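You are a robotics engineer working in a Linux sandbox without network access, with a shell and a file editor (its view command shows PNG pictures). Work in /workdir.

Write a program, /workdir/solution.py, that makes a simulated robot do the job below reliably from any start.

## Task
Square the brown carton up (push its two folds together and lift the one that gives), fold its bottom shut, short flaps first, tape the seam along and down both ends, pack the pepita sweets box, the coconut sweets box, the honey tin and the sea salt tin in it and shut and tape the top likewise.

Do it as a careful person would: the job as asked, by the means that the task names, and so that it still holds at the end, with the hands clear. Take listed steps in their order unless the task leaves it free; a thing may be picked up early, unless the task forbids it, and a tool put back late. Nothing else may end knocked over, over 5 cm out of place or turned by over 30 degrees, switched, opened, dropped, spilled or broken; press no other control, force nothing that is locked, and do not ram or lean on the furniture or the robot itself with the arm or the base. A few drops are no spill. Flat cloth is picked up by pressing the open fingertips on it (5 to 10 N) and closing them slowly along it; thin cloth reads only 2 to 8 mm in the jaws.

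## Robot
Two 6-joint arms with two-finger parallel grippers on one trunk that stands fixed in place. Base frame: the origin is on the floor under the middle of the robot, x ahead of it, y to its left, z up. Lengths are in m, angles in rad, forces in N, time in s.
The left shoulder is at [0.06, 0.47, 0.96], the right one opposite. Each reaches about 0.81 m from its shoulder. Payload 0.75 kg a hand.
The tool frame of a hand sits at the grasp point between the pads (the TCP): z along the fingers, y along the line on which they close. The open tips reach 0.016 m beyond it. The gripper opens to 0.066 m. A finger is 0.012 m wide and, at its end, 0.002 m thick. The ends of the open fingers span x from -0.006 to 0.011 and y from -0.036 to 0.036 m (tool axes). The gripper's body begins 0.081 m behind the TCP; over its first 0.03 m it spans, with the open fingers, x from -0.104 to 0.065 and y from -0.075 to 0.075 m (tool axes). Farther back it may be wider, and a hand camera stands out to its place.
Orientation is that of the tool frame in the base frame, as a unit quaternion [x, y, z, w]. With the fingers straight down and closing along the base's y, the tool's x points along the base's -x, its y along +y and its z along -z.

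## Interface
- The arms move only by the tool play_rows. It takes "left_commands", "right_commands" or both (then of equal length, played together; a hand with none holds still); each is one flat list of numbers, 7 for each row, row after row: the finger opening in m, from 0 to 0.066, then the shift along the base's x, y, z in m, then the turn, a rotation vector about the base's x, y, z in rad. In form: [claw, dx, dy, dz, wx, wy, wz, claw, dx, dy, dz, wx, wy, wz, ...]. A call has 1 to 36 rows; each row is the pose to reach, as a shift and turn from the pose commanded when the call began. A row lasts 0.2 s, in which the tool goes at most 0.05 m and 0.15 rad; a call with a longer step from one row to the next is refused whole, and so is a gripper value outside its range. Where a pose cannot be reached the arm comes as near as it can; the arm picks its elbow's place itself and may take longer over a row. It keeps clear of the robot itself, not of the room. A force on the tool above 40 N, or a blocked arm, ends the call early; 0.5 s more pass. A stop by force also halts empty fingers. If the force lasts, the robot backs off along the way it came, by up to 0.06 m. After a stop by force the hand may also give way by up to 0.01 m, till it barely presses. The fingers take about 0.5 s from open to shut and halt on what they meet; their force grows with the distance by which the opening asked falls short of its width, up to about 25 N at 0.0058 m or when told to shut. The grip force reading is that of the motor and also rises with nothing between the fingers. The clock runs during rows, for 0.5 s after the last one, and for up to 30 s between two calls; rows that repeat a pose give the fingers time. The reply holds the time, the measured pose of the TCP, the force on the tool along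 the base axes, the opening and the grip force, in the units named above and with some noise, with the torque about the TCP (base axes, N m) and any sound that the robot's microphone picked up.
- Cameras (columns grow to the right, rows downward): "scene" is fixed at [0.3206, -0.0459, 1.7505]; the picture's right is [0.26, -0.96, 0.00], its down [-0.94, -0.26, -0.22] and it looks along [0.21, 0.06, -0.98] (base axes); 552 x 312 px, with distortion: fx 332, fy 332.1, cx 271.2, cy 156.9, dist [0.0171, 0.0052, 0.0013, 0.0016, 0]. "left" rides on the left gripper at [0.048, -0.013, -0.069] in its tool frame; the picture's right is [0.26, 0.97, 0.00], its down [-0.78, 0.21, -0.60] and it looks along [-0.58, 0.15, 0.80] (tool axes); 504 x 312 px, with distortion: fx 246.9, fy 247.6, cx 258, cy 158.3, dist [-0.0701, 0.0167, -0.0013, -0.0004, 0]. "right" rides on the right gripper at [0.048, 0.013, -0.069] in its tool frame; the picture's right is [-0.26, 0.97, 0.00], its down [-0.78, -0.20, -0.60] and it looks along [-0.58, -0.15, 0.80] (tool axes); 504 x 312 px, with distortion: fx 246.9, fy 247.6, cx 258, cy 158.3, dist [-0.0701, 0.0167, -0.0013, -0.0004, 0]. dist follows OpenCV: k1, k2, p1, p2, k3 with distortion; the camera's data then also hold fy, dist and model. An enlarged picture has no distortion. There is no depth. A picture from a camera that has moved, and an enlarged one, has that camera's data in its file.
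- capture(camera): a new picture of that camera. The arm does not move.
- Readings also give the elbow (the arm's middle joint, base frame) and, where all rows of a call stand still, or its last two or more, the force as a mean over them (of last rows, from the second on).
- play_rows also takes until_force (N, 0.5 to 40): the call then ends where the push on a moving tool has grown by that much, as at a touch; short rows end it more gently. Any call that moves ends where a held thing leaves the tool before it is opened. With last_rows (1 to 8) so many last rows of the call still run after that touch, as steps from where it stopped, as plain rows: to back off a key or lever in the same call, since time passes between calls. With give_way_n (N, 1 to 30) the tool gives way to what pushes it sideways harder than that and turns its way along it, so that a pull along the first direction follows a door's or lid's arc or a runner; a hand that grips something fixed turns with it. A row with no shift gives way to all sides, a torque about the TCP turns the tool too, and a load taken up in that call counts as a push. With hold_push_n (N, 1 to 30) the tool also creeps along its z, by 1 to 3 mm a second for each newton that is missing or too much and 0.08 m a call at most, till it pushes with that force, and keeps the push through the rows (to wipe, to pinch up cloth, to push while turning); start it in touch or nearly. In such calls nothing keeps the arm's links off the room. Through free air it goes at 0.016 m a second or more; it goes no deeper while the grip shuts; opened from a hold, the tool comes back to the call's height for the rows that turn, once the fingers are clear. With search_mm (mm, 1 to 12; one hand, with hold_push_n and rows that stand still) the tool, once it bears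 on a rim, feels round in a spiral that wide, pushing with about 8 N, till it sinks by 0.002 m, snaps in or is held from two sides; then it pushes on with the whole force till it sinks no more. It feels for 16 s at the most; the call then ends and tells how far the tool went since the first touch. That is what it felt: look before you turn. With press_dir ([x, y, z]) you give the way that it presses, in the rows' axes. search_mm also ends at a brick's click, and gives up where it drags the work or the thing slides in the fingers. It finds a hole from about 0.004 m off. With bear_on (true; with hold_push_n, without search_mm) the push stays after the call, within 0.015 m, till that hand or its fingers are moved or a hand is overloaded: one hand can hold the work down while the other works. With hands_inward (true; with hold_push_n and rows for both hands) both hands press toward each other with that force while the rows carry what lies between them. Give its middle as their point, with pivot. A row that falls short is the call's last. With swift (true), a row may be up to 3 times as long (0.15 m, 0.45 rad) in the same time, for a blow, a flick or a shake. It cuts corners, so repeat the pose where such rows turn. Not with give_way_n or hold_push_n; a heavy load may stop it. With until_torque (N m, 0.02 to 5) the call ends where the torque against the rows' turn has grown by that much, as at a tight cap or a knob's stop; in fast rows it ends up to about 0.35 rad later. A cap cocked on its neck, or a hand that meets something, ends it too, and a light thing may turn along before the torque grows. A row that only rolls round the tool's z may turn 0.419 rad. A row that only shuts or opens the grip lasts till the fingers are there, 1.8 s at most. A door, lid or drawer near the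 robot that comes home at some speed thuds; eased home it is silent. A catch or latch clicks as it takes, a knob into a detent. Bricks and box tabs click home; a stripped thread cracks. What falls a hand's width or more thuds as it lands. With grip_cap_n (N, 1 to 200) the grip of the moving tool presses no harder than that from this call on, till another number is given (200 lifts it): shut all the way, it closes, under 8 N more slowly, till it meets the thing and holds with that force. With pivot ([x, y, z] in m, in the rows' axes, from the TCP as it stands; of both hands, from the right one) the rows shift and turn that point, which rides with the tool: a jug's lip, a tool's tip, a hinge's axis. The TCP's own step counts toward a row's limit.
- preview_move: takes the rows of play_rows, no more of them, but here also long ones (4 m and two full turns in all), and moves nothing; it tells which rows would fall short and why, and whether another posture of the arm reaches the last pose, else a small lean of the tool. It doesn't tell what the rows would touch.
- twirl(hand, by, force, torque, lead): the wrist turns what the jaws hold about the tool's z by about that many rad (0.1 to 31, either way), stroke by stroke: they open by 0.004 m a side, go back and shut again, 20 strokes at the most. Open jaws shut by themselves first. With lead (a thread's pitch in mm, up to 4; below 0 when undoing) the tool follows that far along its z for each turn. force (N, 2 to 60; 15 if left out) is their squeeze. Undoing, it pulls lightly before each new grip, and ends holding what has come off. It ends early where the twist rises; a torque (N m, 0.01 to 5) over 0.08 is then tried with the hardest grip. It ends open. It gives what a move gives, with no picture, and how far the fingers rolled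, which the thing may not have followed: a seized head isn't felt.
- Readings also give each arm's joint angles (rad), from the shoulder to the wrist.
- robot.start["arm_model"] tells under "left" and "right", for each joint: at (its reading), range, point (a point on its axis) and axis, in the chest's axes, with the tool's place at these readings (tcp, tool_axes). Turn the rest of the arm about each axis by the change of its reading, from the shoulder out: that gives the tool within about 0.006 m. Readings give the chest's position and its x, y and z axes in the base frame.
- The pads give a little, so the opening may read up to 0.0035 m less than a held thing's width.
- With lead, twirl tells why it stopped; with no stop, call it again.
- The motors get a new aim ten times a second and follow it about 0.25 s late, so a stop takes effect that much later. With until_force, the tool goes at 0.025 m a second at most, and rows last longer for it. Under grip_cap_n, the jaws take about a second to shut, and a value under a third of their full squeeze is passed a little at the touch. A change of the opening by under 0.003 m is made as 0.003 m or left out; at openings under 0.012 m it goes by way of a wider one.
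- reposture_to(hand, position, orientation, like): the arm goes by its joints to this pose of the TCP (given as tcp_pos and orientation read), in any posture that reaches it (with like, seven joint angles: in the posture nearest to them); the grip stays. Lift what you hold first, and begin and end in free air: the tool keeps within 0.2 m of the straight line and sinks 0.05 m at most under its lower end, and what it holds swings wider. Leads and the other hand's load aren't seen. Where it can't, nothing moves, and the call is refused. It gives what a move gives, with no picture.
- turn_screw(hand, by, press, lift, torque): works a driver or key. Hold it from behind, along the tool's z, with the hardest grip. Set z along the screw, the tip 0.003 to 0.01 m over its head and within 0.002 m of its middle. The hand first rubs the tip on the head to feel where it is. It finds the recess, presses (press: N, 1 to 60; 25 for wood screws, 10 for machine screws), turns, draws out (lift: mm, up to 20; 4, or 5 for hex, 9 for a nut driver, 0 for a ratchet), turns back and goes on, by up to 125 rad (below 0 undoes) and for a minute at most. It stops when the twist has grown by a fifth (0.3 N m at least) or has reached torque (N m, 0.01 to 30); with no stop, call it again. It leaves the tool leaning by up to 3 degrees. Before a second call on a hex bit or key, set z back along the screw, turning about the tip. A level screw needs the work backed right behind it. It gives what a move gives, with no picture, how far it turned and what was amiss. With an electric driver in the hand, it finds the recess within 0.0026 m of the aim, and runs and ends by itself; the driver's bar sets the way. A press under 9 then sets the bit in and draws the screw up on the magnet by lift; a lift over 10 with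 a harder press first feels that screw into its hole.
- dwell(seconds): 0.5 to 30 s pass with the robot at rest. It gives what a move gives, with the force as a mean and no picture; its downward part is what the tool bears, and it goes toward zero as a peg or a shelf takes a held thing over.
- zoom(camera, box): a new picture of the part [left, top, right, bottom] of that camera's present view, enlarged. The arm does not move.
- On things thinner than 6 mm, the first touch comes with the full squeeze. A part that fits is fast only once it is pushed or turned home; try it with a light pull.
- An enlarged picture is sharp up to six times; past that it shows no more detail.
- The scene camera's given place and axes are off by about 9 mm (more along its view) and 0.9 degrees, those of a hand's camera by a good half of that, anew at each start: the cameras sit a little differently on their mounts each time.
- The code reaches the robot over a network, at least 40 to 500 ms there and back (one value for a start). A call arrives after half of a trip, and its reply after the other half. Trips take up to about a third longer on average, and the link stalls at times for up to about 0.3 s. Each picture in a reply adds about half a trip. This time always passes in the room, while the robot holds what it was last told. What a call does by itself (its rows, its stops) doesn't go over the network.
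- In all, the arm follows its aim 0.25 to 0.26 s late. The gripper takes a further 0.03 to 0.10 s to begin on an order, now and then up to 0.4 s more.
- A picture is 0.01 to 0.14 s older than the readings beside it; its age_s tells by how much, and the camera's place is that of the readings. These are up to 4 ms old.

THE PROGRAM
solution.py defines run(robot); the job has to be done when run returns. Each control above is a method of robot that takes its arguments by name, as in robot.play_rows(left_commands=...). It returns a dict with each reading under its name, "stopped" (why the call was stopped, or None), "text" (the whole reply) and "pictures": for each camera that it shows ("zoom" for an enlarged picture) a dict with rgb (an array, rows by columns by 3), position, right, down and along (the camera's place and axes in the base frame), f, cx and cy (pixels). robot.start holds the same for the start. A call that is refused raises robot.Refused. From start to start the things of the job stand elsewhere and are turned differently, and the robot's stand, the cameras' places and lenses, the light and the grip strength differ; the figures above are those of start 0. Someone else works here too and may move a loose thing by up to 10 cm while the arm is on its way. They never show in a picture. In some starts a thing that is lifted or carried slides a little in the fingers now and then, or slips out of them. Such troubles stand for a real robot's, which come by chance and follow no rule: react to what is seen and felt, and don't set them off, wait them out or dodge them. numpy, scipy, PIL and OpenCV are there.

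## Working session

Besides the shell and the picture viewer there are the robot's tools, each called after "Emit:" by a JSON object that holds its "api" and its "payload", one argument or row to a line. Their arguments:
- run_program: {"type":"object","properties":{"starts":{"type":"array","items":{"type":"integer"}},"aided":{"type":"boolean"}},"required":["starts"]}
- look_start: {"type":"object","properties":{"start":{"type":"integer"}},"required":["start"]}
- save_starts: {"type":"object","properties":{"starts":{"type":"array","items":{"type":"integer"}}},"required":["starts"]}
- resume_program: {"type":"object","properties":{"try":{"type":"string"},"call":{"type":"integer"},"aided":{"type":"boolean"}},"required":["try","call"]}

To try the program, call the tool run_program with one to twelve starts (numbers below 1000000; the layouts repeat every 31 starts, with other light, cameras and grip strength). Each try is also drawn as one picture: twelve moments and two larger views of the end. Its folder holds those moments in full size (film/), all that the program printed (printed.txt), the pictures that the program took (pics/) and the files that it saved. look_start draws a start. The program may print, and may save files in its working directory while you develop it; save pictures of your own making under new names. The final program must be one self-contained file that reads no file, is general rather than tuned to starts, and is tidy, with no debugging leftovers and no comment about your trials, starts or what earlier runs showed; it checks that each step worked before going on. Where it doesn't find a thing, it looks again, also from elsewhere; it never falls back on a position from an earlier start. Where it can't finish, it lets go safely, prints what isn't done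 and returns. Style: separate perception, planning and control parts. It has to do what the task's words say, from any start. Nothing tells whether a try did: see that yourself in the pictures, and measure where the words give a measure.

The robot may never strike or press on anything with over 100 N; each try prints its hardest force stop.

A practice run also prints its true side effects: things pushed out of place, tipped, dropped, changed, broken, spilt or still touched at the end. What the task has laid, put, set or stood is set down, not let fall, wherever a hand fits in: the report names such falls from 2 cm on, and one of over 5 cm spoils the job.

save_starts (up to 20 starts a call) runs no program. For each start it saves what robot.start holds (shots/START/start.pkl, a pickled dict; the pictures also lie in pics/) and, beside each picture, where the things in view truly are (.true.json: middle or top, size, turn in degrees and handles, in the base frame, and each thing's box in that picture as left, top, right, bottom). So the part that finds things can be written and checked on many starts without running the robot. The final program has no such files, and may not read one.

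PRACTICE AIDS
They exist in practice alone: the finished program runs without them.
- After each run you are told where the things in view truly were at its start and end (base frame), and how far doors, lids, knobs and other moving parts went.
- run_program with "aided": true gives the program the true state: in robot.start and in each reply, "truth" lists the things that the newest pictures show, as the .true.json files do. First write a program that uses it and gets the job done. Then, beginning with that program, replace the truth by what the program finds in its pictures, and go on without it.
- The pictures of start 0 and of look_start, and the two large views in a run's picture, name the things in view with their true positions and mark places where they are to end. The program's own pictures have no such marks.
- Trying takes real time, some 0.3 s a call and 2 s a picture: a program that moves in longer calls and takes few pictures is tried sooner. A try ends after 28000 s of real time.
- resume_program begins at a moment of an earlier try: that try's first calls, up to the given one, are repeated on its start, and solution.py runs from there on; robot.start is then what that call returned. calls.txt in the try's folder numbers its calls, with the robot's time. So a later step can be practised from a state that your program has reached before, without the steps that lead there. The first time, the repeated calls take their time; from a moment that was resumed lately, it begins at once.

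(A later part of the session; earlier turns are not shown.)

```bash
cd /workdir; sed -i 's/^GunWatch.__init__.*np.zeros(5); /Lookout.gun_give = lambda *a: np.zeros(5); /' tools/mock.py; tail -2 tools/mock.py; cat part/7_job.py
```

```text
Lookout.gun_give = lambda *a: np.zeros(5); Taper.bearing = lambda *a: (20, .1)
def bare_spots(*a): return 0
# ======================================================================================================
# The job
# ======================================================================================================

TRIES = 5


class Job:
    def __init__(self, robot):
        self.rig = Rig(robot)
        self.planner = Planner(self.rig.arms)
        self.lookout = Lookout(self.rig, self.planner)
        self.left, self.right = self.rig.arms.values()
        self.plans = Plans(self.planner, NOMINAL_TABLE_Z, 0.0)
        self.carton = self.gun_home = None
        self.setbacks = 0

    def attempt(self, step, *arguments):
        """Do a step. After a setback the hands withdraw, and the step begins again from what is seen then."""
        for self.setbacks in range(TRIES):
            try:
                step(*arguments)
                return True
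            except Setback as setback:
                print(f'Setback: {setback}')
                self.withdraw()
        return False

    def withdraw(self):
        for side, arm in self.rig.arms.items():
            with contextlib.suppress(Setback):
                if arm.width > arm.opening + 0.0005:
                    self.rig.grip(side, min(arm.width + 0.02, OPEN))
                arm.hold_nothing()
                self.rig.move(side, self.plans.retreat(side, arm.goal, arm.opening), 0.06)
            with contextlib.suppress(Setback):
                self.lookout.go(side, RESTING)

    def approach(self, side, path, opening, touching=('carton',)):
        """Bring a hand to the start of a path, in a posture from which it can follow all of it."""
        ease, q = self.planner.rated(side, path, opening, touching)
        if ease < -0.3:
            raise Setback(f'the {side} hand has no room or reach')
        self.rig.arms[side].opening = opening
        self.lookout.go(side, q)

    def grasp(self, side, name, path, opening, width, force=200, clear=0.06):
        """Close a hand on a thing of about this width at the start of the path along which it is to go."""
        self.approach(side, joined(backed(path[0], clear), path), opening, [name, 'carton'])
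        self.rig.move(side, backed(path[0], 0.8 * clear))
        self.rig.settle(side)
        self.lookout.confirm(name, [side])
        self.rig.move(side, path[0], 0.06)
        self.rig.settle(side)
        if name in GOODS:
            self.lookout.confirm(name, [side])
        self.rig.grip(side, 0, force)
        if abs(self.rig.arms[side].width + 0.002 - width) > 0.005:
            raise Setback(f'the {side} hand has missed the {name}')

    def let_go(self, side, opening, clear=0.06):
        self.rig.grip(side, opening)
        self.rig.move(side, backed(self.rig.arms[side].goal, clear))

    def drag(self, side, name, path, opening):
        """Press the fingertips on a thing and draw it along. Gives the shift."""
        self.approach(side, hovering(path), opening, [name])
        self.lookout.confirm(name, [side])
        self.rig.move(side, path[0], 0.06)
        self.rig.move(side, path[0], push=-6 * Z)
        self.rig.move(side, path, 0.06, -6 * Z)
        self.rig.move(side, raised(path[-1], 0.05))
        return path[-1] @ inverse(path[0])

    def squeeze(self, paths, force, speed=0.05):
        """Lead both hands along their paths while they push toward each other. Gives their distance."""
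        toward = unit(place_of(joined(paths['right'])[-1] - joined(paths['left'])[-1]))
        self.rig.follow(paths, speed, {'left': force * toward, 'right': -force * toward})
        return length(place_of(self.left.pose - self.right.pose))

    def look_around(self):
        self.lookout.survey()
        self.plans = Plans(self.planner, self.lookout.table_z, self.lookout.table_front)
        self.gun_home = self.lookout.poses['tape gun']

    def find_carton(self, *how, **changes):
        """Look for the opened carton, which is expected to have changed as given."""
        self.carton = self.carton._replace(**changes)
        self.lookout.note('carton', self.carton.shape, self.carton.pose)
        self.carton = self.lookout.find_carton(self.carton, *how)

    def find_gun(self):
        return self.lookout.find('tape gun', TAPE_GUN, ['right'], range(-50, 51, 10), 0.17)

    def slide_gun(self, gun, spot):
        path = slid(gun, spot) @ ON_HANDLE
        self.grasp('right', 'tape gun', path, 0.05, 0.024)
        self.rig.move('right', path)
        self.let_go('right', 0.05)
        self.lookout.note('tape gun', TAPE_GUN, spot)

    def make_room(self):
        gun = self.find_gun()
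        self.slide_gun(gun, self.plans.gun_aside(gun))

    def feel_table(self, poses):
        """How much higher than expected each hand, with its closed tips, finds the table under its pose."""
        level = self.lookout.table_z + 0.0012
        down = {side: raised(pose, level - 0.002 - pose[2, 3]) for side, pose in poses.items()}
        self.rig.follow(down, 0.05)
        self.rig.follow(down, pushes=dict.fromkeys(poses, -5 * Z))
        return {side: self.rig.arms[side].pose[2, 3] - level for side in poses}

    def square_up(self):
        flat = self.lookout.find('carton', FLAT_CARTON, SIDES, range(-45, 46, 6), 0.2)
        drag = self.plans.dragging_flat(flat)
        if drag is not None:
            self.lookout.note('carton', FLAT_CARTON, self.drag('right', 'carton', drag, OPEN) @ flat)
            flat = self.lookout.find('carton', FLAT_CARTON, SIDES, range(-45, 46, 6), 0.2)
        bed, holds = self.plans.squaring(flat, self.plans.work_pose(ON_FLAPS))
        for side in SIDES:
            self.approach(side, squaring(side, holds[side], flat, bed), 0)
        self.lookout.confirm('carton', [])
        mark('folds')
        lifts = self.feel_table({side: flat @ in_fold(side, holds[side][0], gap=0.014) for side in SIDES})
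        lifts['right'] += (0, -0.0015, 0.0015)[self.setbacks % 3]

        def folds(wall, gap=0.0):
            return {side: raised(flat @ in_fold(side, holds[side][0], wall, gap=gap), lifts[side]) for side in SIDES}

        for gap in (0.009, 0.005):
            self.rig.follow(folds(2, gap), 0.03)
            self.rig.settle(*SIDES, tolerance=0.0007)
        misses = dict.fromkeys(SIDES, 0.0)
        for _ in range(3):
            self.rig.follow({side: raised(path, -misses[side]) for side, path in folds(2, (0.005, -0.001)).items()}, 0.02)
            errors = {side: self.rig.arms[side].pose[2, 3] - pose[2, 3] for side, pose in folds(2).items()}
            print('seat', [round(float(e * 1e3), 1) for e in errors.values()], end=' ')
            if max(map(abs, errors.values())) < 0.0008:
                break
            misses = {side: misses[side] + 0.8 * errors[side] for side in SIDES}
        span = self.squeeze({side: raised(path, -misses[side]) for side, path in folds([2, 2, 2, 2.5]).items()}, 12)
        self.squeeze(folds(15), 12, 0.025)
        gain = span - self.squeeze(folds(30), 8)
        state('30 %.4f %.4f' % (span, gain))
        if not 0.004 < gain < 0.022:
            self.squeeze(folds([15, 3]), 8)
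            self.squeeze(folds(2, 0.01), 0)
            raise Setback('the fold has not given')
        self.squeeze(folds([40, 50]), 4)
        self.squeeze(folds([60, 70, LIFTED]), 4)
        paths = {side: overbending(side, holds[side], flat, bed) for side in SIDES}
        for i, force in enumerate((4, 4, 4, 2, 1, 0, 0)):
            self.squeeze({side: raised(paths[side][i], lifts[side]) for side in SIDES}, force, 0.07)
            if i == 2:
                self.rig.wait(12)
        self.rig.follow({side: backed(arm.goal, 0.04) for side, arm in self.rig.arms.items()})
        self.carton = Carton(bed @ LYING)

    def stand_up(self):
        self.find_carton()
        standing = self.plans.work_pose(ON_FLAPS)
        path = self.plans.stand_up(self.carton, standing)
        self.grasp('right', 'carton', path, 0.04, CARD, clear=0.045)
        self.rig.move('right', path, 0.08)
        state('up')
        self.let_go('right', 0.03, 0.045)
        self.carton = Carton(standing)

    def begin(self, name):
        """Bring the hand that does a stroke over its start. Gives the rest of its path."""
        side, opening = STROKES[name][:2]
        path = self.carton.pose @ self.plans.stroke(name, self.carton.pose)
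        self.approach(side, path, opening)
        self.rig.settle(side)
        return path[1:]

    def bear_down(self, side, path, pushes):
        """Lead a hand that pushes on a flap through its poses, harder where it lags behind."""
        for pose, push in zip(path, pushes):
            for effort in (1, 1.35):
                self.rig.move(side, pose, 0.05, effort * (push if np.ndim(push) else -push * Z))
                lag = self.rig.arms[side].pose[2, 3] - pose[2, 3]
                if lag < 0.007:
                    break
            if lag > 0.016:
                raise Setback('a flap has jammed')

    def fold_long(self, flap, path):
        borne = np.array(RIGHT_FOLD)[:, :1] > self.carton.upper[flap] - 15 * (self.carton.upper[flap] < 15)
        self.bear_down(SIDES[flap == RIGHT], path, borne * LONG_PUSHES @ (self.carton.pose @ HINGES[flap])[:3, :3].T)
        self.note_flaps({flap: 90})

    def note_flaps(self, angles):
        self.carton = self.carton._replace(upper=tuple(angles.get(*item) for item in enumerate(self.carton.upper)))
        self.lookout.note('carton', self.carton.shape, self.carton.pose)

    def fold_short(self, flap, name):
        side, path = STROKES[name].side, self.begin(name)
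        self.lookout.confirm('carton', [])
        self.bear_down(side, path, SHORT_PUSHES)
        self.rig.move(side, easing_off(path))
        self.note_flaps({flap: 48})
        self.find_carton(SIDES, 0.05)
        compare('creased'); mark('creased')
        if self.carton.upper[flap] < 30:
            raise Setback(f'could not {name}')

    def nip_near_flap(self, deeper):
        """Bend the near flap so far into the carton that it springs back no farther than to shut."""
        path = raised(self.begin('nip the near flap'), -deeper)
        self.lookout.confirm('carton', ['right'])
        self.rig.move('right', path[:3], 0.06)
        self.bear_down('right', path[3:5], (4, 4))
        self.rig.settle('right', tolerance=0.002)
        self.rig.move('right', path[4], push=-2 * Z)
        self.rig.grip('right', 0.017)
        self.rig.wait(6)
        state('nipped %.4f' % self.right.width)
        self.rig.grip('right', ASTRIDE)
        self.rig.move('right', raised(path[4], 0.1))
        self.note_flaps({NEAR: 90})
        self.find_carton(SIDES, 0.05)
        compare('nipped'); mark('nipped')

    def fold_short_flaps(self, height):
        for flap, name in ((FAR, 'fold the far flap'), (NEAR, 'fold the near flap')):
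            if self.carton.upper[flap] < 30:
                self.keep_in_reach(height)
                self.fold_short(flap, name)
        for deeper in (0, 0.004, 0.008, 0.012):
            if self.carton.upper[NEAR] < 85:
                self.keep_in_reach(height)
                self.nip_near_flap(deeper)
        if self.carton.upper[NEAR] < 84:
            raise Setback('the near flap does not stay down')
        self.keep_in_reach(height)

    def hold_far_flap(self):
        back, far = self.begin('back the carton'), self.begin('hold the far flap')
        self.lookout.confirm('carton', ['right'])
        self.rig.move('left', back, 0.05)
        self.bear_down('right', far, (0, 0, 1, 3, 4.5))
        self.rig.settle('right', tolerance=0.002)
        self.rig.move('left', backed(back[-1], 0.03))
        self.note_flaps({FAR: 95})

    def fold_long_flaps(self):
        """Fold the left flap onto the far one while that is held down, then the right flap, which then holds both."""
        far_is_free = self.carton.upper[RIGHT] < 25
        if far_is_free:
            self.hold_far_flap()
        left = self.begin('fold the left flap')
        if self.carton.upper[LEFT] < 33:
            self.fold_long(LEFT, left)
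            self.rig.move('left', left[len(LEFT_FOLD):-5], 0.07)
        self.bear_down('left', left[-5:], (0, 0, 2, 4, 7))
        self.note_flaps({FAR: 90, LEFT: 90})
        state('locked')
        if far_is_free:
            self.rig.move('right', backed(self.right.goal, 0.11))
        self.fold_long(RIGHT, self.begin('fold the right flap'))
        self.rig.follow({'left': raised(left[-1], 0.025), 'right': self.right.goal}, 0.04, {'right': -13 * Z})

    def hold_flaps(self):
        """The left hand takes over holding the long flaps shut. Gives its later way aside, in the carton's frame."""
        path = self.begin('hold the flaps')
        way_aside = inverse(self.carton.pose) @ path[1:]
        self.bear_down('left', path[:1], [4])
        self.rig.follow({'left': self.left.goal, 'right': self.right.goal}, pushes={'left': -14 * Z})
        self.rig.move('right', self.plans.retreat('right', self.right.goal, 0) if self.right.opening else
                      raised(self.right.goal, 0.06))
        state('held')
        self.find_carton(['right'], 0.03)
        return way_aside

    def tape_seam(self, way_aside):
        """Take up the tape gun, lay a strip and put the gun down, the last also after a setback."""
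        pose, gun = self.carton.pose, self.find_gun()
        spot = self.plans.hoisting_spot(gun, pose)
        sliding, rising = slid(gun, spot) @ ON_HANDLE, hoisting(spot) @ ON_HANDLE
        there, back = carrying_gun(spot, pose)
        self.grasp('right', 'tape gun', joined(sliding, rising, there, pose @ taping(), back), 0.05, 0.024)
        taper = Taper(self.lookout, pose, (0, 0.005, -0.005)[self.setbacks % 3])
        self.lookout.forget('tape gun')
        self.rig.move('right', sliding)
        self.bear_gun(0.4, rising[:-1])
        self.bear_gun(1, joined(rising[-1], there))
        mark('hoisted')
        try:
            self.lay_tape(taper, pose @ way_aside)
        except Slip:
            raise
        except Setback:
            taper.unbroken = False
            self.bear_gun(1, raised(self.right.goal, max(back[0, 2, 3] - self.right.goal[2, 3], 0.01)))
        self.rig.move('left', raised(self.left.goal, 0.06))
        self.bear_gun(1, joined(back, rising[-1]))
        self.bear_gun(0.4, rising[-2:0:-1])
        self.bear_gun(0, rising[0])
        self.rig.move('right', sliding[::-1])
        self.let_go('right', 0.05)
        self.lookout.note('tape gun', TAPE_GUN, gun)
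        self.find_carton()
        if not (self.lookout.sees_tape(self.carton) and taper.unbroken):
            raise Setback('the tape has gaps')

    def lay_tape(self, taper, way_aside):
        taper.line_up(TAPE_STROKE['beside'])
        taper.line_up(TAPE_STROKE['to the far wall'])
        taper.roll(TAPE_STROKE['up'], -X, 5.2)
        taper.line_up(TAPE_STROKE['to the top'])
        taper.roll(TAPE_STROKE['over'], -Z, 8.5)
        self.rig.move('left', self.left.goal)
        self.rig.move('left', way_aside, 0.06)
        taper.roll(TAPE_STROKE['along'], -Z, 8.5)
        taper.line_up(TAPE_STROKE['to the near wall'])
        taper.roll(TAPE_STROKE['down'], X, 5.2)
        taper.cut()

    def put_gun_back(self):
        for _ in range(3):
            gun = self.find_gun()
            if length(place_of(gun - self.gun_home)) < 0.015 and abs(yaw_of(gun @ inverse(self.gun_home))) < 8:
                return
            self.slide_gun(gun, self.gun_home)
        raise Setback('the tape gun is not in its place')

    def bear_gun(self, share, path):
        """Move the right hand while it bears this share of the tape gun's weight."""
        self.right.load, self.right.carried = [(6, share * GUN_MASS, GUN_BALANCE)], CARRIED_GUN if share else ()
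        self.right.contact = place_of(inverse(ON_HANDLE) @ ROLLER) * bool(share)
        self.rig.move('right', path, 0.08)

    def turn_over(self):
        end, paths = self.plans.turning(self.carton.pose)
        for side, opening in zip(SIDES, (0, OPEN)):
            self.approach(side, joined(*paths[side]), opening)
        self.rig.follow({side: paths[side][0][1] for side in SIDES})
        self.rig.settle(*SIDES)
        self.lookout.confirm('carton', [])
        self.rig.follow({side: paths[side][0][2] for side in SIDES}, 0.04)
        self.squeeze({side: paths[side][0][[2, 2]] for side in SIDES}, 7)
        state('squeezed')
        self.squeeze({side: paths[side][1][:8] for side in SIDES}, 7, 0.07)
        state('turned')
        self.squeeze({side: paths[side][1][8] for side in SIDES}, 7, 0.04)
        self.rig.follow({side: paths[side][1][9] for side in SIDES}, 0.05)
        self.rig.follow({side: paths[side][1][10] for side in SIDES})
        self.carton = Carton(end, lower=(90,) * 4)

    def move_carton(self, end):
        path = self.plans.shifting(self.carton, end)
        self.grasp('right', 'carton', path, 0.04, CARD)
        self.rig.move('right', path, 0.07)
        self.rig.settle('right')
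        self.let_go('right', 0.03)
        self.find_carton(pose=end)
        compare('moved'); mark('moved')

    def move_for_packing(self):
        self.find_carton()
        self.move_carton(self.plans.packing_pose())

    def keep_in_reach(self, height):
        """Bring the carton to the best place for the work, unless it stands nearly as well."""
        ease = self.plans.work_ease(self.carton.pose)
        if ease < 0.3:
            best = self.plans.work_pose(height)
            if ease < 0.3 * self.plans.work_ease(best):
                self.move_carton(best)

    def seal(self, height):
        self.find_carton()
        if max(self.carton.upper[LEFT::2]) < 25:
            self.fold_short_flaps(height)
        if min(self.carton.upper[LEFT::2]) < 76:
            self.fold_long_flaps()
        mark('shut')
        self.tape_seam(self.hold_flaps())

    @contextlib.contextmanager
    def carrying(self, side, name, path):
        """Take one of the goods at the path's start. After a setback it is set down there again."""
        self.grasp(side, name, path, OPEN, np.ptp(GOODS[name].corners[:, 1]), 9 if name.endswith('box') else 16)
        arm = self.rig.arms[side]
        try:
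            yield
        except Setback:
            if arm.width > 0.02:
                self.rig.move(side, joined(raised(arm.goal, path[1, 2, 3] - arm.goal[2, 3]), path[1::-1]), 0.06)
            raise

    def hand_over(self, name, pose):
        self.lookout.go('right', RESTING)
        if not self.plans.grips(name, pose):
            self.lookout.note_good(name, self.drag('left', name, self.plans.dragging_box(name, pose), 0.035) @ pose)
            pose = self.lookout.find_good(name, ['left'])
        path = self.plans.handing_over(name, pose, self.carton.pose)
        with self.carrying('left', name, path):
            self.rig.move('left', path[:-1], 0.08)
            self.rig.move('left', path[-1], 0.05, -2 * Z)
        self.let_go('left', OPEN)
        self.lookout.note_good(name, path[-1] @ inverse(path[0]) @ pose)

    def put_in(self, name):
        self.lookout.go('left', RESTING)
        path = self.plans.pack(name, self.lookout.find_good(name, ['right']), self.carton.pose)
        with self.carrying('right', name, path):
            self.rig.move('right', path[:3], 0.08)
            self.rig.settle('right')
            self.lookout.confirm('carton', [])
            mark('over')
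            self.bear_down('right', path[3:], (0, 0, 0, 0))
            self.rig.settle('right', tolerance=0.002)
        state('low %.4f' % self.right.width); goods(name)
        self.rig.grip('right', self.right.width + 0.01)
        self.rig.move('right', joined(raised(path[-1], 0.03), path[4:1:-1]))

    def pack(self, name):
        if self.setbacks:
            self.find_carton()
        with contextlib.suppress(Unseen):      # what is not on the table any more may be in the carton
            pose = self.lookout.find_good(name, ['left'])
            if self.plans.within_reach(name, pose, self.carton.pose) < 0.4:
                self.hand_over(name, pose)
            self.put_in(name)
        self.find_carton(['right'], 0.03)
        self.lookout.find_packed(name)
        goods(name); mark(name)

    def steps(self):
        yield 'find the things', self.look_around
        yield 'make room', self.make_room
        yield 'square the carton up', self.square_up
        yield 'stand it up', self.stand_up
        yield 'shut and tape its bottom', self.seal, ON_FLAPS
        yield 'turn it over', self.turn_over
        yield 'move it to be packed', self.move_for_packing
        for name in SLOTS:
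            yield f'pack the {name}', self.pack, name
        yield 'shut and tape its top', self.seal, ON_BOTTOM
        yield 'put the tape gun back', self.put_gun_back

    def run(self, first=0):
        steps = list(self.steps())[first:]
        while steps and self.attempt(*steps[0][1:]):
            mark(steps[0][0]); compare(steps[0][0][:12])
            del steps[0]
        self.withdraw()
        print('Not done: ' + '; '.join(step[0] for step in steps) if steps else 'The carton is packed and taped shut.')


def run(robot):
    Job(robot).run()
```

```bash
cd /workdir; cat part/5_control.py part/6_lookout.py
```

```text
# ======================================================================================================
# Control
# ======================================================================================================

class Slip(Setback):
    """What a hand held has left it."""


class Arm:
    """One arm's readings and what it was last told. Its orders allow for the joints' give and friction."""

    def __init__(self, side, readings):
        self.side = side
        self.nominal = self.kinematics = Kinematics(side)
        self.read(readings)
        self.opening = min(self.width, OPEN)
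        self.hold_nothing()
        self.lose_track()

    def hold_nothing(self):
        self.carried, self.load = [], []
        self.contact = (0, 0, 0)      # the point that pushes, in the hand's frame

    def read(self, readings):
        self.q = np.delete(vec(*readings[f'{self.side}_joint angles']), 2)
        self.force = vec(*readings[f'{self.side}_wrist_force'])
        self.torque = vec(*readings[f'{self.side}_ft_torque'])
        self.width = readings[f'{self.side}_grip_width']

    def lose_track(self):
        """Take the measured pose for the commanded one, which is not known at the start or after a stop."""
        self.goal_q, self.order = self.q, self.tool_pose(self.q)
        self.push, self.strain, self.trim, self.heading = np.zeros(3), np.zeros(6), np.zeros(6), np.zeros(6)
        self.on_track = False

    @property
    def pose(self):
        return self.kinematics.hand(self.q)

    @property
    def goal(self):
        return self.kinematics.hand(self.goal_q)

    def balls(self):
        return self.kinematics.balls(self.q, self.width, self.carried)

    def tool_pose(self, q):
        return self.nominal.hand(q) @ inverse(FINGERTIPS)

    def postures_along(self, path):
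        both = self.kinematics.postures(path)
        q = both[np.abs(both[:, 0] - self.goal_q).sum(1).argmin()]
        if not ((q[1:] > JOINT_LOW) & (q[1:] < JOINT_HIGH) & (np.abs(np.diff(q, axis=0)) < 1)).all():
            raise Setback(f'the {self.side} hand cannot reach')
        return q[1:]

    def orders(self, postures, pushes):
        """The tool poses to command so that the arm goes through the postures, pushing with these forces."""
        links = self.kinematics.links(postures)
        weight = sum(self.kinematics.torques(links, link, point, -9.81 * mass * Z)
                     for link, mass, point in [*LINK_MASSES, *self.load])
        strains = self.kinematics.torques(links, 6, self.contact, pushes) * JOINT_GIVE
        told = []
        for q, sag, strain in zip(postures, weight * JOINT_GIVE, strains):
            self.heading = np.clip(self.heading + (q + strain - self.goal_q - self.strain) / 0.003, -1, 1)
            self.trim = self.trim * math.exp(-np.abs(q - self.goal_q).max() / 0.3)
            self.goal_q, self.strain = q, strain
            told.append(q + strain - sag + self.heading * JOINT_DRAG + self.trim)
        self.push = pushes[-1]
        return self.tool_pose(np.array(told))


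class Rig:
    """Moves the arms and takes the pictures."""

    def __init__(self, robot):
        self.robot = robot
        self.arms = {side: Arm(side, robot.start) for side in SIDES}
        self.calibration = Calibration()
        self.sounds = ''

    def adopt(self, calibration):
        self.calibration = calibration
        for side, arm in self.arms.items():
            arm.kinematics = calibration.arm(side)

    def call(self, control, sides, **arguments):
        try:
            reply = getattr(self.robot, control)(**arguments)
        except self.robot.Refused as refusal:
            trouble = f'refused: {refusal}'
        else:
            for arm in self.arms.values():
                arm.read(reply)
            self.sounds += str(reply.get('heard', ''))
            trouble = reply['stopped'] or next((key for key in reply if 'out of reach' in key), None)
        if trouble:
            for side in sides:
                self.arms[side].lose_track()
            raise (Slip if 'left the tool' in trouble else Setback)(trouble)

    def play(self, orders, **options):
        """Command these tool poses, in rows no longer than the robot takes."""
        paths = filled_in([np.concatenate([[self.arms[side].order], poses]) for side, poses in orders.items()],
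                          0.049, 8.4)
        for first in range(1, len(paths[0]), 36):
            commands = {}
            for side, path in zip(orders, paths):
                arm, poses = self.arms[side], path[first:first + 36]
                rows = np.c_[np.full(len(poses), arm.opening), place_of(poses - arm.order),
                             turn_of(poses @ inverse(arm.order))]
                commands[f'{side}_commands'], arm.order = rows.ravel().tolist(), poses[-1]
            self.call('play_rows', orders, **commands, **options)

    def follow(self, paths, speed=0.1, pushes=None, openings=None, **options):
        """Lead one hand, or both in step, through poses. A push builds up along the way and stays till the next move."""
        ways = [np.concatenate([[self.arms[side].goal], np.reshape(path, (-1, 4, 4))]) for side, path in paths.items()]
        postures = {side: self.arms[side].postures_along(path)
                    for side, path in zip(paths, filled_in(ways, 0.2 * speed, min(7.0, 2 + 50 * speed)))}
        orders = {}
        for side, q in postures.items():
            arm = self.arms[side]
            arm.opening = (openings or {}).get(side, arm.opening)
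            orders[side] = arm.orders(q, np.linspace(arm.push, (pushes or {}).get(side, 0 * Z), len(q) + 1)[1:])
        self.play(orders, **options)

    def move(self, side, path, speed=0.1, push=0 * Z):
        self.follow({side: path}, speed, {side: push})

    def grip(self, side, opening, force=200):
        """Open or close a hand where it stands. The robot takes what gives way in the jaws for lost, so go on then."""
        goal, push = self.arms[side].goal, self.arms[side].push
        for _ in range(3):
            with contextlib.suppress(Slip):
                self.follow({side: [goal] * 3}, pushes={side: push}, openings={side: opening}, grip_cap_n=force)
                return

    def settle(self, *sides, tolerance=0.0012):
        """Trim the orders till the hands stand at their goals or meet firm resistance."""
        for _ in range(3):
            arms = [arm for arm in map(self.arms.get, sides)
                    if length(place_of(arm.goal - arm.pose)) > tolerance and length(arm.force) < 10]
            for arm in arms:
                arm.trim = arm.trim + 0.8 * np.clip(arm.goal_q - arm.q, -0.03, 0.03)
                arm.heading = np.clip(arm.heading + (arm.goal_q - arm.q) / 0.004, -1, 1)
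            if arms:
                self.follow({arm.side: arm.goal for arm in arms}, pushes={arm.side: arm.push for arm in arms})

    def swing(self, side, q):
        """Go to a posture by the joints, which also makes the commanded pose known."""
        arm = self.arms[side]
        arm.order, arm.on_track = arm.orders(q[None], np.zeros((1, 3)))[0], True
        self.call('reposture_to', [side], hand=side, position=place_of(arm.order).tolist(),
                  orientation=Rotation.from_matrix(arm.order[:3, :3]).as_quat().tolist(),
                  like=np.insert(q, 2, 0).tolist())

    def travel(self, side, route):
        """Go along a route of postures: in rows where the wrist is bent, by the joints where it is straight."""
        arm, way = self.arms[side], []
        for start, end in zip(route, route[1:]):
            hands = arm.kinematics.hand(np.linspace(start, end, 11))
            rows = max(length(np.diff(place_of(hands), axis=0)).max() / 0.0045, np.abs(end - start).max() / 0.25,
                       length(turn_of(hands[1:] @ inverse(hands[:-1]))).max() / 0.0135)
            way.extend(np.linspace(start, end, 2 + int(rows * (1.5 if arm.carried else 1)))[1:])
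        bends = np.abs(np.r_[route[0][4], np.array(way)[:, 4]])
        straight = np.minimum(bends[1:], bends[:-1]) < STRAIGHT_WRIST - 0.01
        for by_joints, stretch in itertools.groupby(zip(straight, way), lambda pair: pair[0]):
            q = np.array([posture for _, posture in stretch])
            if by_joints:
                self.swing(side, q[-1])
            else:
                self.play({side: arm.orders(q, np.zeros((len(q), 3)))})
        if not arm.on_track:
            self.swing(side, route[-1])

    def wait(self, seconds):
        self.call('dwell', [], seconds=seconds)

    def view(self, camera, box=None):
        """A new picture, enlarged from the box if one is given."""
        if box is None:
            picture = self.robot.capture(camera=camera)['pictures'][camera]
        else:
            picture = self.robot.zoom(camera=camera, box=[int(round(edge)) for edge in box])['pictures']['zoom']
        view = View(picture, camera, self.arms[camera].q if camera in SIDES else None)
        view.pose = self.calibration.camera_poses([view])[0]
        view.balls = tuple(map(np.concatenate, zip(*(arm.kinematics.balls(arm.q, arm.width)
                                                     for arm in self.arms.values()))))
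        return view


class Taper:
    """Leads the tape gun in the right hand over the carton, which the left hand holds down."""

    def __init__(self, lookout, carton_pose, aside):
        self.lookout, self.rig = lookout, lookout.rig
        self.frame, self.axes = carton_pose @ shift(y=aside), carton_pose[:3, :3]
        self.left, self.right = self.rig.arms.values()
        self.hold, self.twist, self.drift = inverse(ROLLER) @ ON_HANDLE, 0.0, np.zeros(3)
        self.unbroken = True

    def move(self, place, push=0 * Z):
        """Bring the roller to a place. The next move makes up for how far from it the roller has ended."""
        goal = roller_at(*place) @ ROLLER
        self.rig.follow({'left': self.left.goal, 'right': self.frame @ at(self.drift) @ goal @ self.hold @ about_z(self.twist)},
                        0.05, {'left': self.axes @ vec(-0.4 * push[0], 0, -19 if place[1] < 0 else -16), 'right': self.axes @ push})
        hand = inverse(self.frame) @ self.right.pose
        miss = place_of(hand @ inverse(self.hold) - goal)
        if push.any():         # the roller stays on the card as the handle gives in the fingers
            arc = np.cross(hand[:3, 2], place_of(goal - hand))
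            miss -= arc * (miss @ push) / (arc @ push)
        self.drift = np.clip(self.drift - 0.7 * miss, -0.012, 0.012) * (push == 0)
        if length(miss) > 0.03:
            raise Setback('the tape gun has caught on something')

    def fly(self, places):
        self.twist = 0.0
        for place in places:
            self.move(place)

    def line_up(self, places):
        """Fly through the places, and at the last allow for how the gun is seen to have given in the fingers."""
        self.fly(places)
        for _ in range(3):
            give = self.lookout.gun_give()
            print('[sw%.1f %.0f %s]' % (*give[:2], np.round(give[2:] * 1e3).astype(int)), end=' ')
            before, self.hold = self.hold, inverse(given_way(*give) @ ROLLER) @ ON_HANDLE
            change = length(place_of(inverse(self.hold) - inverse(before)))
            # A swivelled gun is left leaning a little, for it swivels on if it is held quite upright.
            holds = about_y(np.linspace(np.clip(give[0], -2, 4), give[0], 5)) @ self.hold
            self.hold = easiest(holds, lambda hold: 5 * self.lookout.planner.rated(
                'right', self.frame @ roller_at(*places[-1]) @ ROLLER @ hold, 0.023, ['carton'])[0], 'lead the tape gun')
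            self.fly(places[-1:])
            if change < 0.015:
                break

    def bearing(self, way):
        """The roller's push along a way, as the wrist's torque tells it, and that push's lever."""
        into_hand = self.right.pose[:3, :3].T
        torque = (into_hand @ self.right.torque - np.cross(GUN_BALANCE, into_hand @ (-9.81 * GUN_MASS * Z)))[2]
        lever = np.cross(self.right.contact, into_hand @ self.axes @ -way)[2]
        return torque / lever, lever

    def press(self, place, way, force):
        """Roll to a place. The handle gives in the fingers, so the wrist twists on till the roller bears there.

        Gives what was heard.
        """
        self.rig.sounds = ''
        for gain in (4, 7, 10, 10, 10, 0):
            self.move(place, force * way)
            borne, lever = self.bearing(way)
            if borne > force - 0.3:
                break
            self.twist = np.clip(self.twist - np.clip(gain * lever * (force + 0.4 - borne), -4, 4), -16, 16)
        print('%.1f/%.0f%s' % (borne, self.twist, self.rig.sounds.replace('rip', 'r').replace('snap', 'S').replace(', ', '')), end=' ')
        if borne < 0.5 * force:
            raise Setback('the roller does not bear on the carton')
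        return self.rig.sounds

    def roll(self, places, way, force):
        """Lay tape through the places. It rips as it unrolls, so a silent stretch is rolled again, harder."""
        self.press(places[0], way, force)
        for start, end in zip(places, places[1:]):
            heard = self.press(end, way, force)
            for harder in (0.4, 0.8)[:1 + self.unbroken]:
                if 'rip' not in heard:
                    self.line_up(np.array([end, start]) - 0.012 * vec(way[0], way[2], 0))
                    heard += self.press(start, way, force + harder) + self.press(end, way, force + harder)
            self.unbroken &= 'rip' in heard and not ('snap' in heard and way[2])
        print('|', end=' ')

    def cut(self):
        """Tilt the blade onto the tape till it is heard to part."""
        lowest, *tilted = TAPE_STROKE['cut']
        self.press(lowest, X, 5)
        for place in tilted:
            if 'snap' in self.press(place, X, 5):
                break
        self.rig.sounds = ''
        self.fly(TAPE_STROKE['off'])
        print('off', self.rig.sounds)


class Lookout:
    """Takes pictures with the fixed camera and with the free hands, and keeps track of where things are."""

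    def __init__(self, rig, planner):
        self.rig, self.planner = rig, planner
        self.overview = View(rig.robot.start['pictures']['scene'], 'scene')
        self.table_z = self.table_front = None
        self.poses, self.shapes = {}, {}

    def go(self, side, q):
        self.rig.travel(side, self.planner.route(side, q))

    def note(self, name, shape, pose):
        self.poses[name], self.shapes[name] = pose, placed(shape, pose)
        self.planner.put_shape(name, self.shapes[name])

    def forget(self, name):
        self.shapes.pop(name, None)
        self.planner.forget(name)

    def hand_view(self, side, q):
        self.go(side, q)
        self.rig.follow({side: self.rig.arms[side].goal}, openings={side: OPEN})
        return self.rig.view(side)

    def scene_view(self, target, radius):
        pixels = self.overview.pixels(target + radius * np.vstack([np.eye(3), -np.eye(3)]) @ self.overview.pose[:3, :3].T)
        half = self.overview.size / 2 * np.clip((np.ptp(pixels, axis=0) / self.overview.size).max(), 1 / 6, 1)
        middle = np.clip(pixels.mean(0), half, self.overview.size - half)
        return self.rig.view('scene', np.r_[middle - half, middle + half])

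    def views_of(self, target, radius, hands, elsewhere=False, steepness=0.5):
        """Pictures of a place from these hands, which keep out of the fixed camera's way, and from that."""
        views = []
        for side in hands:
            arm = self.rig.arms[side]
            q, eyes = self.planner.viewpoints(side, target, 0.16 + radius, 0.34 + radius)
            if len(q):
                centres, radii = arm.kinematics.balls(q, OPEN)
                aside = (length(np.cross(centres - target, unit(self.overview.eye - target))) - radii).min(1)
                way = np.abs(q - arm.q).max(1)
                cost = (np.abs(way - 1.2 * elsewhere) + 30 * np.maximum(radius - aside, 0)
                        + 20 * np.maximum(steepness - unit(eyes - target)[:, 2], 0))
                views.append(self.hand_view(side, q[cost.argmin()]))
        return views + [self.scene_view(target, radius)]

    def screened(self, views, *looked_for):
        for view in views:
            view.screens = [part for name, shape in self.shapes.items() if name not in looked_for for part in shape]
            view.screens.append(PLATFORM)
        return views

    def survey(self):
        """Calibrate the arms and cameras, then find the table and all that is on it."""
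        self.planner.put('table', [(0.18, -1, 0), (1.4, 1, 0.85)])
        self.planner.put('leaflet', [(0.58, -1, 0), (1.4, 1, 1.04)])
        for side in SIDES:
            self.go(side, RESTING)
        size = self.overview.size
        views = [self.rig.view('scene', np.r_[size * corner, size * corner + size / 2])
                 for corner in itertools.product((0, 0.5), repeat=2)]
        views.append(self.scene_view(vec(0.75, -0.2, 0.85), 0.2))
        for stops in (6, 4, 4):
            for side, target in zip(SIDES, (vec(0.55, 0.05, 0.75), vec(0.55, -0.35, 0.75))):
                tour = self.planner.tour(side, [target, vec(0.68, -0.2, 0.8)], stops)
                views += [self.hand_view(side, q) for q in tour]
                self.go(side, RESTING)
            calibration, marks, doubt = calibrated(views)
            if doubt < 0.002:
                break
        else:
            raise Setback('the pictures do not fit together')
        self.rig.adopt(calibration)
        for view, pose in zip(views, calibration.camera_poses(views)):
            view.balls = moved(pose @ inverse(view.pose), view.balls[0]), view.balls[1]
            view.pose = pose
        self.take_stock(self.screened(views), marks)

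    def take_stock(self, views, marks):
        front, right, left = table_extent(views, NOMINAL_TABLE_Z)
        middle = vec(front + 0.2, (left + right) / 2, NOMINAL_TABLE_Z)
        pose, _ = located(FLAT_CARTON, views, middle + 0.17 * Y, 0.18, range(-45, 46, 6), 0.015, 0.01)
        self.note('carton', FLAT_CARTON, pose)
        self.table_z = middle[2] = pose[2, 3]
        self.table_front, right, left = table_extent(views, self.table_z)
        self.planner.put('table', [(self.table_front, right, 0), (1.4, left, self.table_z)])
        self.planner.put('leaflet', *leaflet_extent(marks, middle))
        pose, _ = located(TAPE_GUN, views, middle + [0, -0.3, GUN_HALF_THICK], 0.25, range(-50, 51, 10), 0.012)
        self.note('tape gun', TAPE_GUN, pose)
        for name, solid in GOODS.items():
            pose, _ = located([(solid, np.eye(4))], views, middle + [0, 0.33, BOARD_HEIGHT], 0.27, yaws_of(name))
            self.note_good(name, pose)
        among = np.mean([place_of(self.poses[name]) for name in GOODS], 0) - BOARD_HEIGHT * Z
        self.note('board', BOARD, located(BOARD, self.screened(views), among, 0.05, range(0, 180, 6))[0])

    def find(self, name, shape, hands, yaws, radius, height_doubt=1e-4):
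        """Look for an upright thing around its last known place, and again from elsewhere if need be."""
        last, views = self.poses[name], []
        middle = np.mean([moved(pose, solid.corners).mean(0) for solid, pose in placed(shape, last)], 0)
        for look in range(3):
            views = self.screened(views[:-1] + self.views_of(middle, radius + 0.04 * look, hands, look > 0), name)
            pose, match = located(shape, views, place_of(last), 0.12 + 0.08 * look, yaws, height_doubt=height_doubt)
            if match > 0.45:
                self.note(name, shape, pose)
                return pose
        raise Unseen(f'the {name} is not to be seen')

    def find_good(self, name, hands):
        """Look for one of the goods, which stands on the board or on the table."""
        for _ in range(2):
            pose = self.find(name, [(GOODS[name], np.eye(4))], hands, yaws_of(name), 0.06)
            on_board = np.abs(place_of(inverse(self.poses['board']) @ pose)).max() < 0.1
            rise = self.table_z + BOARD_HEIGHT * on_board - pose[2, 3]
            if abs(rise) < 0.002:
                return pose
            self.note_good(name, raised(pose, rise))
        return self.poses[name]

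    def note_good(self, name, pose):
        self.note(name, [(GOODS[name], np.eye(4))], pose)

    def find_packed(self, name):
        """Look down into the carton for one of the goods."""
        middle = place_of(self.poses['carton'])
        views = self.screened(self.views_of(middle, 0.13, ['right'], steepness=0.97), name)
        pose, match = located([(GOODS[name], np.eye(4))], views, middle + (0.01 - ON_BOTTOM) * Z, 0.08, yaws_of(name),
                              height_doubt=0.004)
        print('packed %.2f' % match, end=' ')
        if match < 0.35:
            raise Unseen(f'the {name} is neither on the table nor in the carton')
        self.poses[name] = pose
        self.forget(name)

    def gun_give(self):
        """How the tape gun has given in the right hand's fingers."""
        gun = self.rig.arms['right'].pose @ inverse(ON_HANDLE)
        give = gun_give(self.scene_view(place_of(gun @ shift(-0.03)), 0.125), gun)
        if give is None:
            raise Setback('the tape gun is not to be seen in the hand')
        return give

    def sees_tape(self, carton):
        bare = bare_spots(carton, self.screened(self.views_of(place_of(carton.pose), 0.14, SIDES), 'carton'))
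        print('bare', bare, end=' ')
        return bare < 2

    def confirm(self, name, hands):
        """Make sure, from where the hands are, that a thing has not been moved since it was found."""
        corners = np.vstack([moved(pose, solid.corners) for solid, pose in self.shapes[name]])
        views = [self.rig.view(side) for side in hands]
        views.append(self.scene_view(corners.mean(0), 0.03 + np.ptp(corners, axis=0).max() / 2))
        offset, match = displacement(self.shapes[name], self.screened(views, name))
        if length(offset) > 0.007 or match < 0.15:
            print('confirm', name, offset * 1e3, match)
            raise Setback(f'the {name} has been moved')

    def find_carton(self, expected, hands=SIDES, radius=0.12):
        """Look for the opened carton, which is expected to be as given but may stand elsewhere."""
        views = []
        for look in range(3):
            views = views[:-1] + self.views_of(place_of(expected.pose), 0.17 + 0.03 * look, hands, look > 0)
            carton, match = measured_carton(expected, self.screened(views, 'carton'), radius, self.table_front)
            if match > 0.3 - 0.04 * look:
                self.note('carton', carton.shape, carton.pose)
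                return carton
        raise Setback('the carton is not as it should be')
```

```bash
cd /workdir; tools/dryall
```

```text
-- 0 fmssccnstmmppppmccnsp OK
-- 1 fmssccnstmmppppmccnsp OK
-- 2 fmssccnstmmppppmccnsp OK
-- 3 fmssccnstmmppppmccnsp OK
-- 4 fmssccnstmmppppmccnsp OK
-- 5 fmssccnstmmppppmccnsp OK
-- 6 fmssccnstmmppppmccnsp OK
-- 7 fmssccnstmmppppmccnsp OK
-- 8 fmssccnstmmppppmccnsp OK
-- 9 fmssccnstmmppppmccnsp OK
-- 10 fmssccnstmmppppmccnsp OK
-- 11 fmssccnstmmppppmccnsp OK
-- 12 fmssccnstmmppppmccnsp OK
-- 13 fmssccnstmmppppmccnsp OK
-- 14 fmssccnstmmppppmccnsp OK
-- 15 fmssccnstmmppppmccnsp OK
-- 16 fmssccnstmmppppmccnsp OK
-- 17 fmssccnstmmppppmccnsp OK
-- 18 fmssccnstmmppppmccnsp OK
-- 19 fmssccnstmmppppmccnsp OK
```

Emit:
{"api": "run_program", "payload": {
  "starts": [1,14,18,9],
  "aided": true
}}

```text
start 1: the program ran to its end; ended at 723 s after 446 calls; force stops 0; side effects: pc carton right is still touched; picture: runs/079_start1/film.png
truly, at the start (base frame, m): pepita sweets box middle [0.575, 0.15, 0.753], turned 71.0 degrees; brown carton inside top [0.457, -0.188, 0.803], turned -75.0 degrees; coconut sweets box middle [0.695, 0.226, 0.758], turned 79.0 degrees; honey tin middle [0.667, 0.125, 0.759], turned 75.0 degrees; sea salt tin middle [0.603, 0.252, 0.759], turned 75.0 degrees; brown carton front bottom flap middle [0.416, -0.199, 0.732], turned to 0.0 degrees (shut 90.0, open 0.0); brown carton left bottom flap middle [0.412, -0.169, 0.738], turned to 0.0 degrees (shut 90.0, open 0.0); brown carton back bottom flap middle [0.453, -0.334, 0.741], turned to 0.0 degrees (shut 90.0, open 0.0); brown carton left wall middle [0.492, -0.147, 0.738], turned to 2.0 degrees (shut 90.0, open 0.0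); brown carton back wall middle [0.536, -0.312, 0.741], turned to 178.0 degrees (shut 90.0, open 0.0); brown carton left top flap middle [0.571, -0.126, 0.738], turned to 0.0 degrees (shut 90.0, open 0.0); brown carton front top flap middle [0.583, -0.154, 0.732], turned to 0.0 degrees (shut 90.0, open 0.0); brown carton back top flap middle [0.619, -0.289, 0.741], turned to 0.0 degrees (shut 90.0, open 0.0); red tape gun middle [0.562, -0.568, 0.759], turned 11.0 degrees
truly, at the end (base frame, m): brown carton middle [0.303, 0.006, 0.825], turned -179.0 degrees; pepita sweets box middle [0.575, 0.15, 0.753], turned 71.0 degrees; brown carton inside top [0.268, -0.05, 0.879], turned -179.0 degrees; coconut sweets box middle [0.695, 0.226, 0.758], turned 79.0 degrees; honey tin middle [0.667, 0.125, 0.759], turned 75.0 degrees; sea salt tin middle [0.603, 0.252, 0.759], turned 75.0 degrees; brown carton back wall middle [0.28, -0.131, 0.86], turned to 90.4 degrees (shut 90.0, open 0.0); brown carton back bottom flap middle [0.247, -0.083, 0.911], turned to 52.8 degrees (shut 90.0, open 0.0); brown carton back top flap middle [0.325, -0.156, 0.791], turned to -0.0 degrees (shut 90.0, open 0.0); brown carton left wall middle [0.377, -0.062, 0.898], turned to 89.6 degrees (shut 90.0, open 0.0); brown carton left bottom flap middle [0.322, -0.048, 0.917], turned to 87.1 degrees (shut 90.0, open 0.0)
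truly, parts that move: brown carton front bottom flap turns from 90 (shut) to 0 (open) degrees: 0 at the start, 0 to 90.3 on the way, 51.6 at the end; brown carton left bottom flap turns from 90 (shut) to 0 (open) degrees: 0 at the start, -0.2 to 96.9 on the way, 87.1 at the end; brown carton back bottom flap turns from 90 (shut) to 0 (open) degrees: 0 at the start, 0 to 90.3 on the way, 52.8 at the end; brown carton left wall turns from 90 (shut) to 0 (open) degrees: 2 at the start, 2 to 135 on the way, 89.6 at the end; brown carton back wall turns from 90 (shut) to 0 (open) degrees: 178 at the start, 45 to 178 on the way, 90.4 at the end; brown carton left top flap turns from 90 (shut) to 0 (open) degrees: 0 at the start, 0 to 0.3 on the way, 0.3 at the end; brown carton front top flap turns from 90 (shut) to 0 (open) degrees: 0 at the start, -0.5 to 5.5 on the way, 0.9 at the end; brown carton back top flap turns from 90 (shut) to 0 (open) degrees: 0 at the start, -4.3 to 2.4 on the way, -0 at the end
Not done: shut and tape its bottom; turn it over;

start 14: the program ran to its end; ended at 1663 s after 995 calls; force stops 0; side effects: none; picture: runs/079_start14/film.png
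truly, at the start (base frame, m): pepita sweets box middle [0.507, 0.2, 0.753], turned 28.0 degrees; brown carton inside top [0.453, -0.173, 0.803], turned -74.0 degrees; coconut sweets box middle [0.647, 0.173, 0.758], turned 36.0 degrees; honey tin middle [0.557, 0.118, 0.759], turned 32.0 degrees; sea salt tin middle [0.596, 0.255, 0.759], turned 32.0 degrees; brown carton left bottom flap middle [0.408, -0.154, 0.738], turned to 0.0 degrees (shut 90.0, open 0.0); brown carton front bottom flap middle [0.413, -0.184, 0.732], turned to 0.0 degrees (shut 90.0, open 0.0); brown carton left wall middle [0.487, -0.131, 0.738], turned to 2.0 degrees (shut 90.0, open 0.0); brown carton back bottom flap middle [0.452, -0.319, 0.741], turned to 0.0 degrees (shut 90.0, open 0.0); brown carton back wall middle [0.535, -0.294, 0.741], turned to 178.0 degrees (shut 90.0, open 0.0); brown carton left top flap middle [0.566, -0.108, 0.738], turned to 0.0 degrees (shut 90.0, open 0.0); brown carton front top flap middle [0.578, -0.136, 0.732], turned to 0.0 degrees (shut 90.0, open 0.0); brown carton back top flap middle [0.618, -0.27, 0.741], turned to 0.0 degrees (shut 90.0, open 0.0)
truly, at the end (base frame, m): brown carton middle [0.494, -0.029, 0.782], turned -12.0 degrees; brown carton back top flap middle [0.478, -0.136, 0.833], turned to 90.2 degrees (shut 90.0, open 0.0)
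truly, parts that move: brown carton left bottom flap turns from 90 (shut) to 0 (open) degrees: 0 at the start, -0.2 to 97.3 on the way, 89.7 at the end; brown carton front bottom flap turns from 90 (shut) to 0 (open) degrees: 0 at the start, -1.1 to 90.3 on the way, 90 at the end; brown carton left wall turns from 90 (shut) to 0 (open) degrees: 2 at the start, 2 to 135 on the way, 87.3 at the end; brown carton back bottom flap turns from 90 (shut) to 0 (open) degrees: 0 at the start, -1 to 90.4 on the way, 90 at the end; brown carton back wall turns from 90 (shut) to 0 (open) degrees: 178 at the start, 45 to 178 on the way, 92.7 at the end; brown carton left top flap turns from 90 (shut) to 0 (open) degrees: 0 at the start, 0 to 149.5 on the way, 89.9 at the end; brown carton front top flap turns from 90 (shut) to 0 (open) degrees: 0 at the start, -0.4 to 90.3 on the way, 89.8 at the end; brown carton back top flap turns from 90 (shut) to 0 (open) degrees: 0 at the start, -3.3 to 90.4 on the way, 90.2 at the end
The carton is packed and taped shut.

start 18: the program ran to its end; ended at 1313 s after 910 calls; force stops 0; side effects: none; picture: runs/079_start18/film.png
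truly, at the start (base frame, m): brown carton middle [0.355, -0.24, 0.732], turned -83.0 degrees; pepita sweets box middle [0.383, 0.02, 0.753], turned 141.0 degrees; brown carton inside top [0.311, -0.246, 0.803], turned -83.0 degrees; coconut sweets box middle [0.352, 0.158, 0.758], turned 149.0 degrees; honey tin middle [0.438, 0.098, 0.759], turned 145.0 degrees; sea salt tin middle [0.297, 0.08, 0.759], turned 145.0 degrees; parts board middle [0.369, 0.087, 0.734], turned 145.0 degrees; brown carton left wall middle [0.351, -0.21, 0.738], turned to 2.0 degrees (shut 90.0, open 0.0); brown carton left bottom flap middle [0.269, -0.221, 0.738], turned to 0.0 degrees (shut 90.0, open 0.0); brown carton left top flap middle [0.433, -0.2, 0.738], turned to 0.0 degrees (shut 90.0, open 0.0); brown carton front bottom flap middle [0.269, -0.251, 0.732], turned to 0.0 degrees (shut 90.0, open 0.0); brown carton front top flap middle [0.44, -0.229, 0.732], turned to 0.0 degrees (shut 90.0, open 0.0); brown carton back wall middle [0.373, -0.379, 0.741], turned to 178.0 degrees (shut 90.0, open 0.0); brown carton back bottom flap middle [0.287, -0.39, 0.741], turned to 0.0 degrees (shut 90.0, open 0.0); brown carton back top flap middle [0.458, -0.368, 0.741], turned to 0.0 degrees (shut 90.0, open 0.0); carton leaflet middle [0.708, -0.204, 0.863], turned -82.0 degrees
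truly, at the end (base frame, m): brown carton middle [0.441, -0.07, 0.782], turned -12.0 degrees; brown carton back top flap middle [0.425, -0.177, 0.833], turned to 90.2 degrees (shut 90.0, open 0.0); brown carton back wall middle [0.417, -0.212, 0.782], turned to 92.7 degrees (shut 90.0, open 0.0); red tape gun middle [0.355, -0.649, 0.759], turned -9.0 degrees; brown carton left top flap middle [0.365, -0.126, 0.829], turned to 89.9 degrees (shut 90.0, open 0.0); brown carton right top flap middle [0.494, -0.156, 0.829], turned to 89.9 degrees (shut 90.0, open 0.0)
truly, parts that move: brown carton left wall turns from 90 (shut) to 0 (open) degrees: 2 at the start, 2 to 135 on the way, 87.3 at the end; brown carton left bottom flap turns from 90 (shut) to 0 (open) degrees: 0 at the start, 0 to 96.3 on the way, 89.7 at the end; brown carton left top flap turns from 90 (shut) to 0 (open) degrees: 0 at the start, 0 to 147.3 on the way, 89.9 at the end; brown carton front bottom flap turns from 90 (shut) to 0 (open) degrees: 0 at the start, 0 to 90.3 on the way, 90 at the end; brown carton front top flap turns from 90 (shut) to 0 (open) degrees: 0 at the start, -0.4 to 90.3 on the way, 89.9 at the end; brown carton back wall turns from 90 (shut) to 0 (open) degrees: 178 at the start, 45 to 178 on the way, 92.7 at the end; brown carton back bottom flap turns from 90 (shut) to 0 (open) degrees: 0 at the start, -1.4 to 90.4 on the way, 90 at the end; brown carton back top flap turns from 90 (shut) to 0 (open) degrees: 0 at the start, -4.7 to 90.3 on the way, 90.2 at the end
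The carton is packed and taped shut.

start 9: the program ran to its end; ended at 1598 s after 1128 calls; force stops 0; side effects: none; picture: runs/079_start9/film.png
truly, at the start (base frame, m): pepita sweets box middle [0.494, 0.118, 0.753], turned 83.0 degrees; brown carton inside top [0.504, -0.182, 0.803], turned -85.0 degrees; coconut sweets box middle [0.596, 0.217, 0.758], turned 91.0 degrees; honey tin middle [0.59, 0.112, 0.759], turned 87.0 degrees; sea salt tin middle [0.5, 0.223, 0.759], turned 87.0 degrees; brown carton left bottom flap middle [0.464, -0.155, 0.738], turned to 0.0 degrees (shut 90.0, open 0.0); brown carton front bottom flap middle [0.462, -0.185, 0.732], turned to 0.0 degrees (shut 90.0, open 0.0); brown carton left wall middle [0.546, -0.148, 0.738], turned to 2.0 degrees (shut 90.0, open 0.0); brown carton back bottom flap middle [0.474, -0.325, 0.741], turned to 0.0 degrees (shut 90.0, open 0.0); brown carton back wall middle [0.56, -0.318, 0.741], turned to 178.0 degrees (shut 90.0, open 0.0); brown carton left top flap middle [0.628, -0.142, 0.738], turned to 0.0 degrees (shut 90.0, open 0.0); brown carton front top flap middle [0.634, -0.171, 0.732], turned to 0.0 degrees (shut 90.0, open 0.0)
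truly, at the end (base frame, m): brown carton middle [0.544, -0.033, 0.782], turned -14.0 degrees
truly, parts that move: brown carton left bottom flap turns from 90 (shut) to 0 (open) degrees: 0 at the start, -0.1 to 96.6 on the way, 89.7 at the end; brown carton front bottom flap turns from 90 (shut) to 0 (open) degrees: 0 at the start, -3.2 to 90.3 on the way, 90 at the end; brown carton left wall turns from 90 (shut) to 0 (open) degrees: 2 at the start, 2 to 135 on the way, 87.3 at the end; brown carton back bottom flap turns from 90 (shut) to 0 (open) degrees: 0 at the start, -0.2 to 90.4 on the way, 90 at the end; brown carton back wall turns from 90 (shut) to 0 (open) degrees: 178 at the start, 45 to 178 on the way, 92.7 at the end; brown carton left top flap turns from 90 (shut) to 0 (open) degrees: 0 at the start, 0 to 149 on the way, 89.9 at the end; brown carton front top flap turns from 90 (shut) to 0 (open) degrees: 0 at the start, -0.7 to 90.3 on the way, 89.2 at the end; brown carton back top flap turns from 90 (shut) to 0 (open) degrees: 0 at the start, -3.5 to 90.4 on the way, 90.3 at the end
The carton is packed and taped shut.
```

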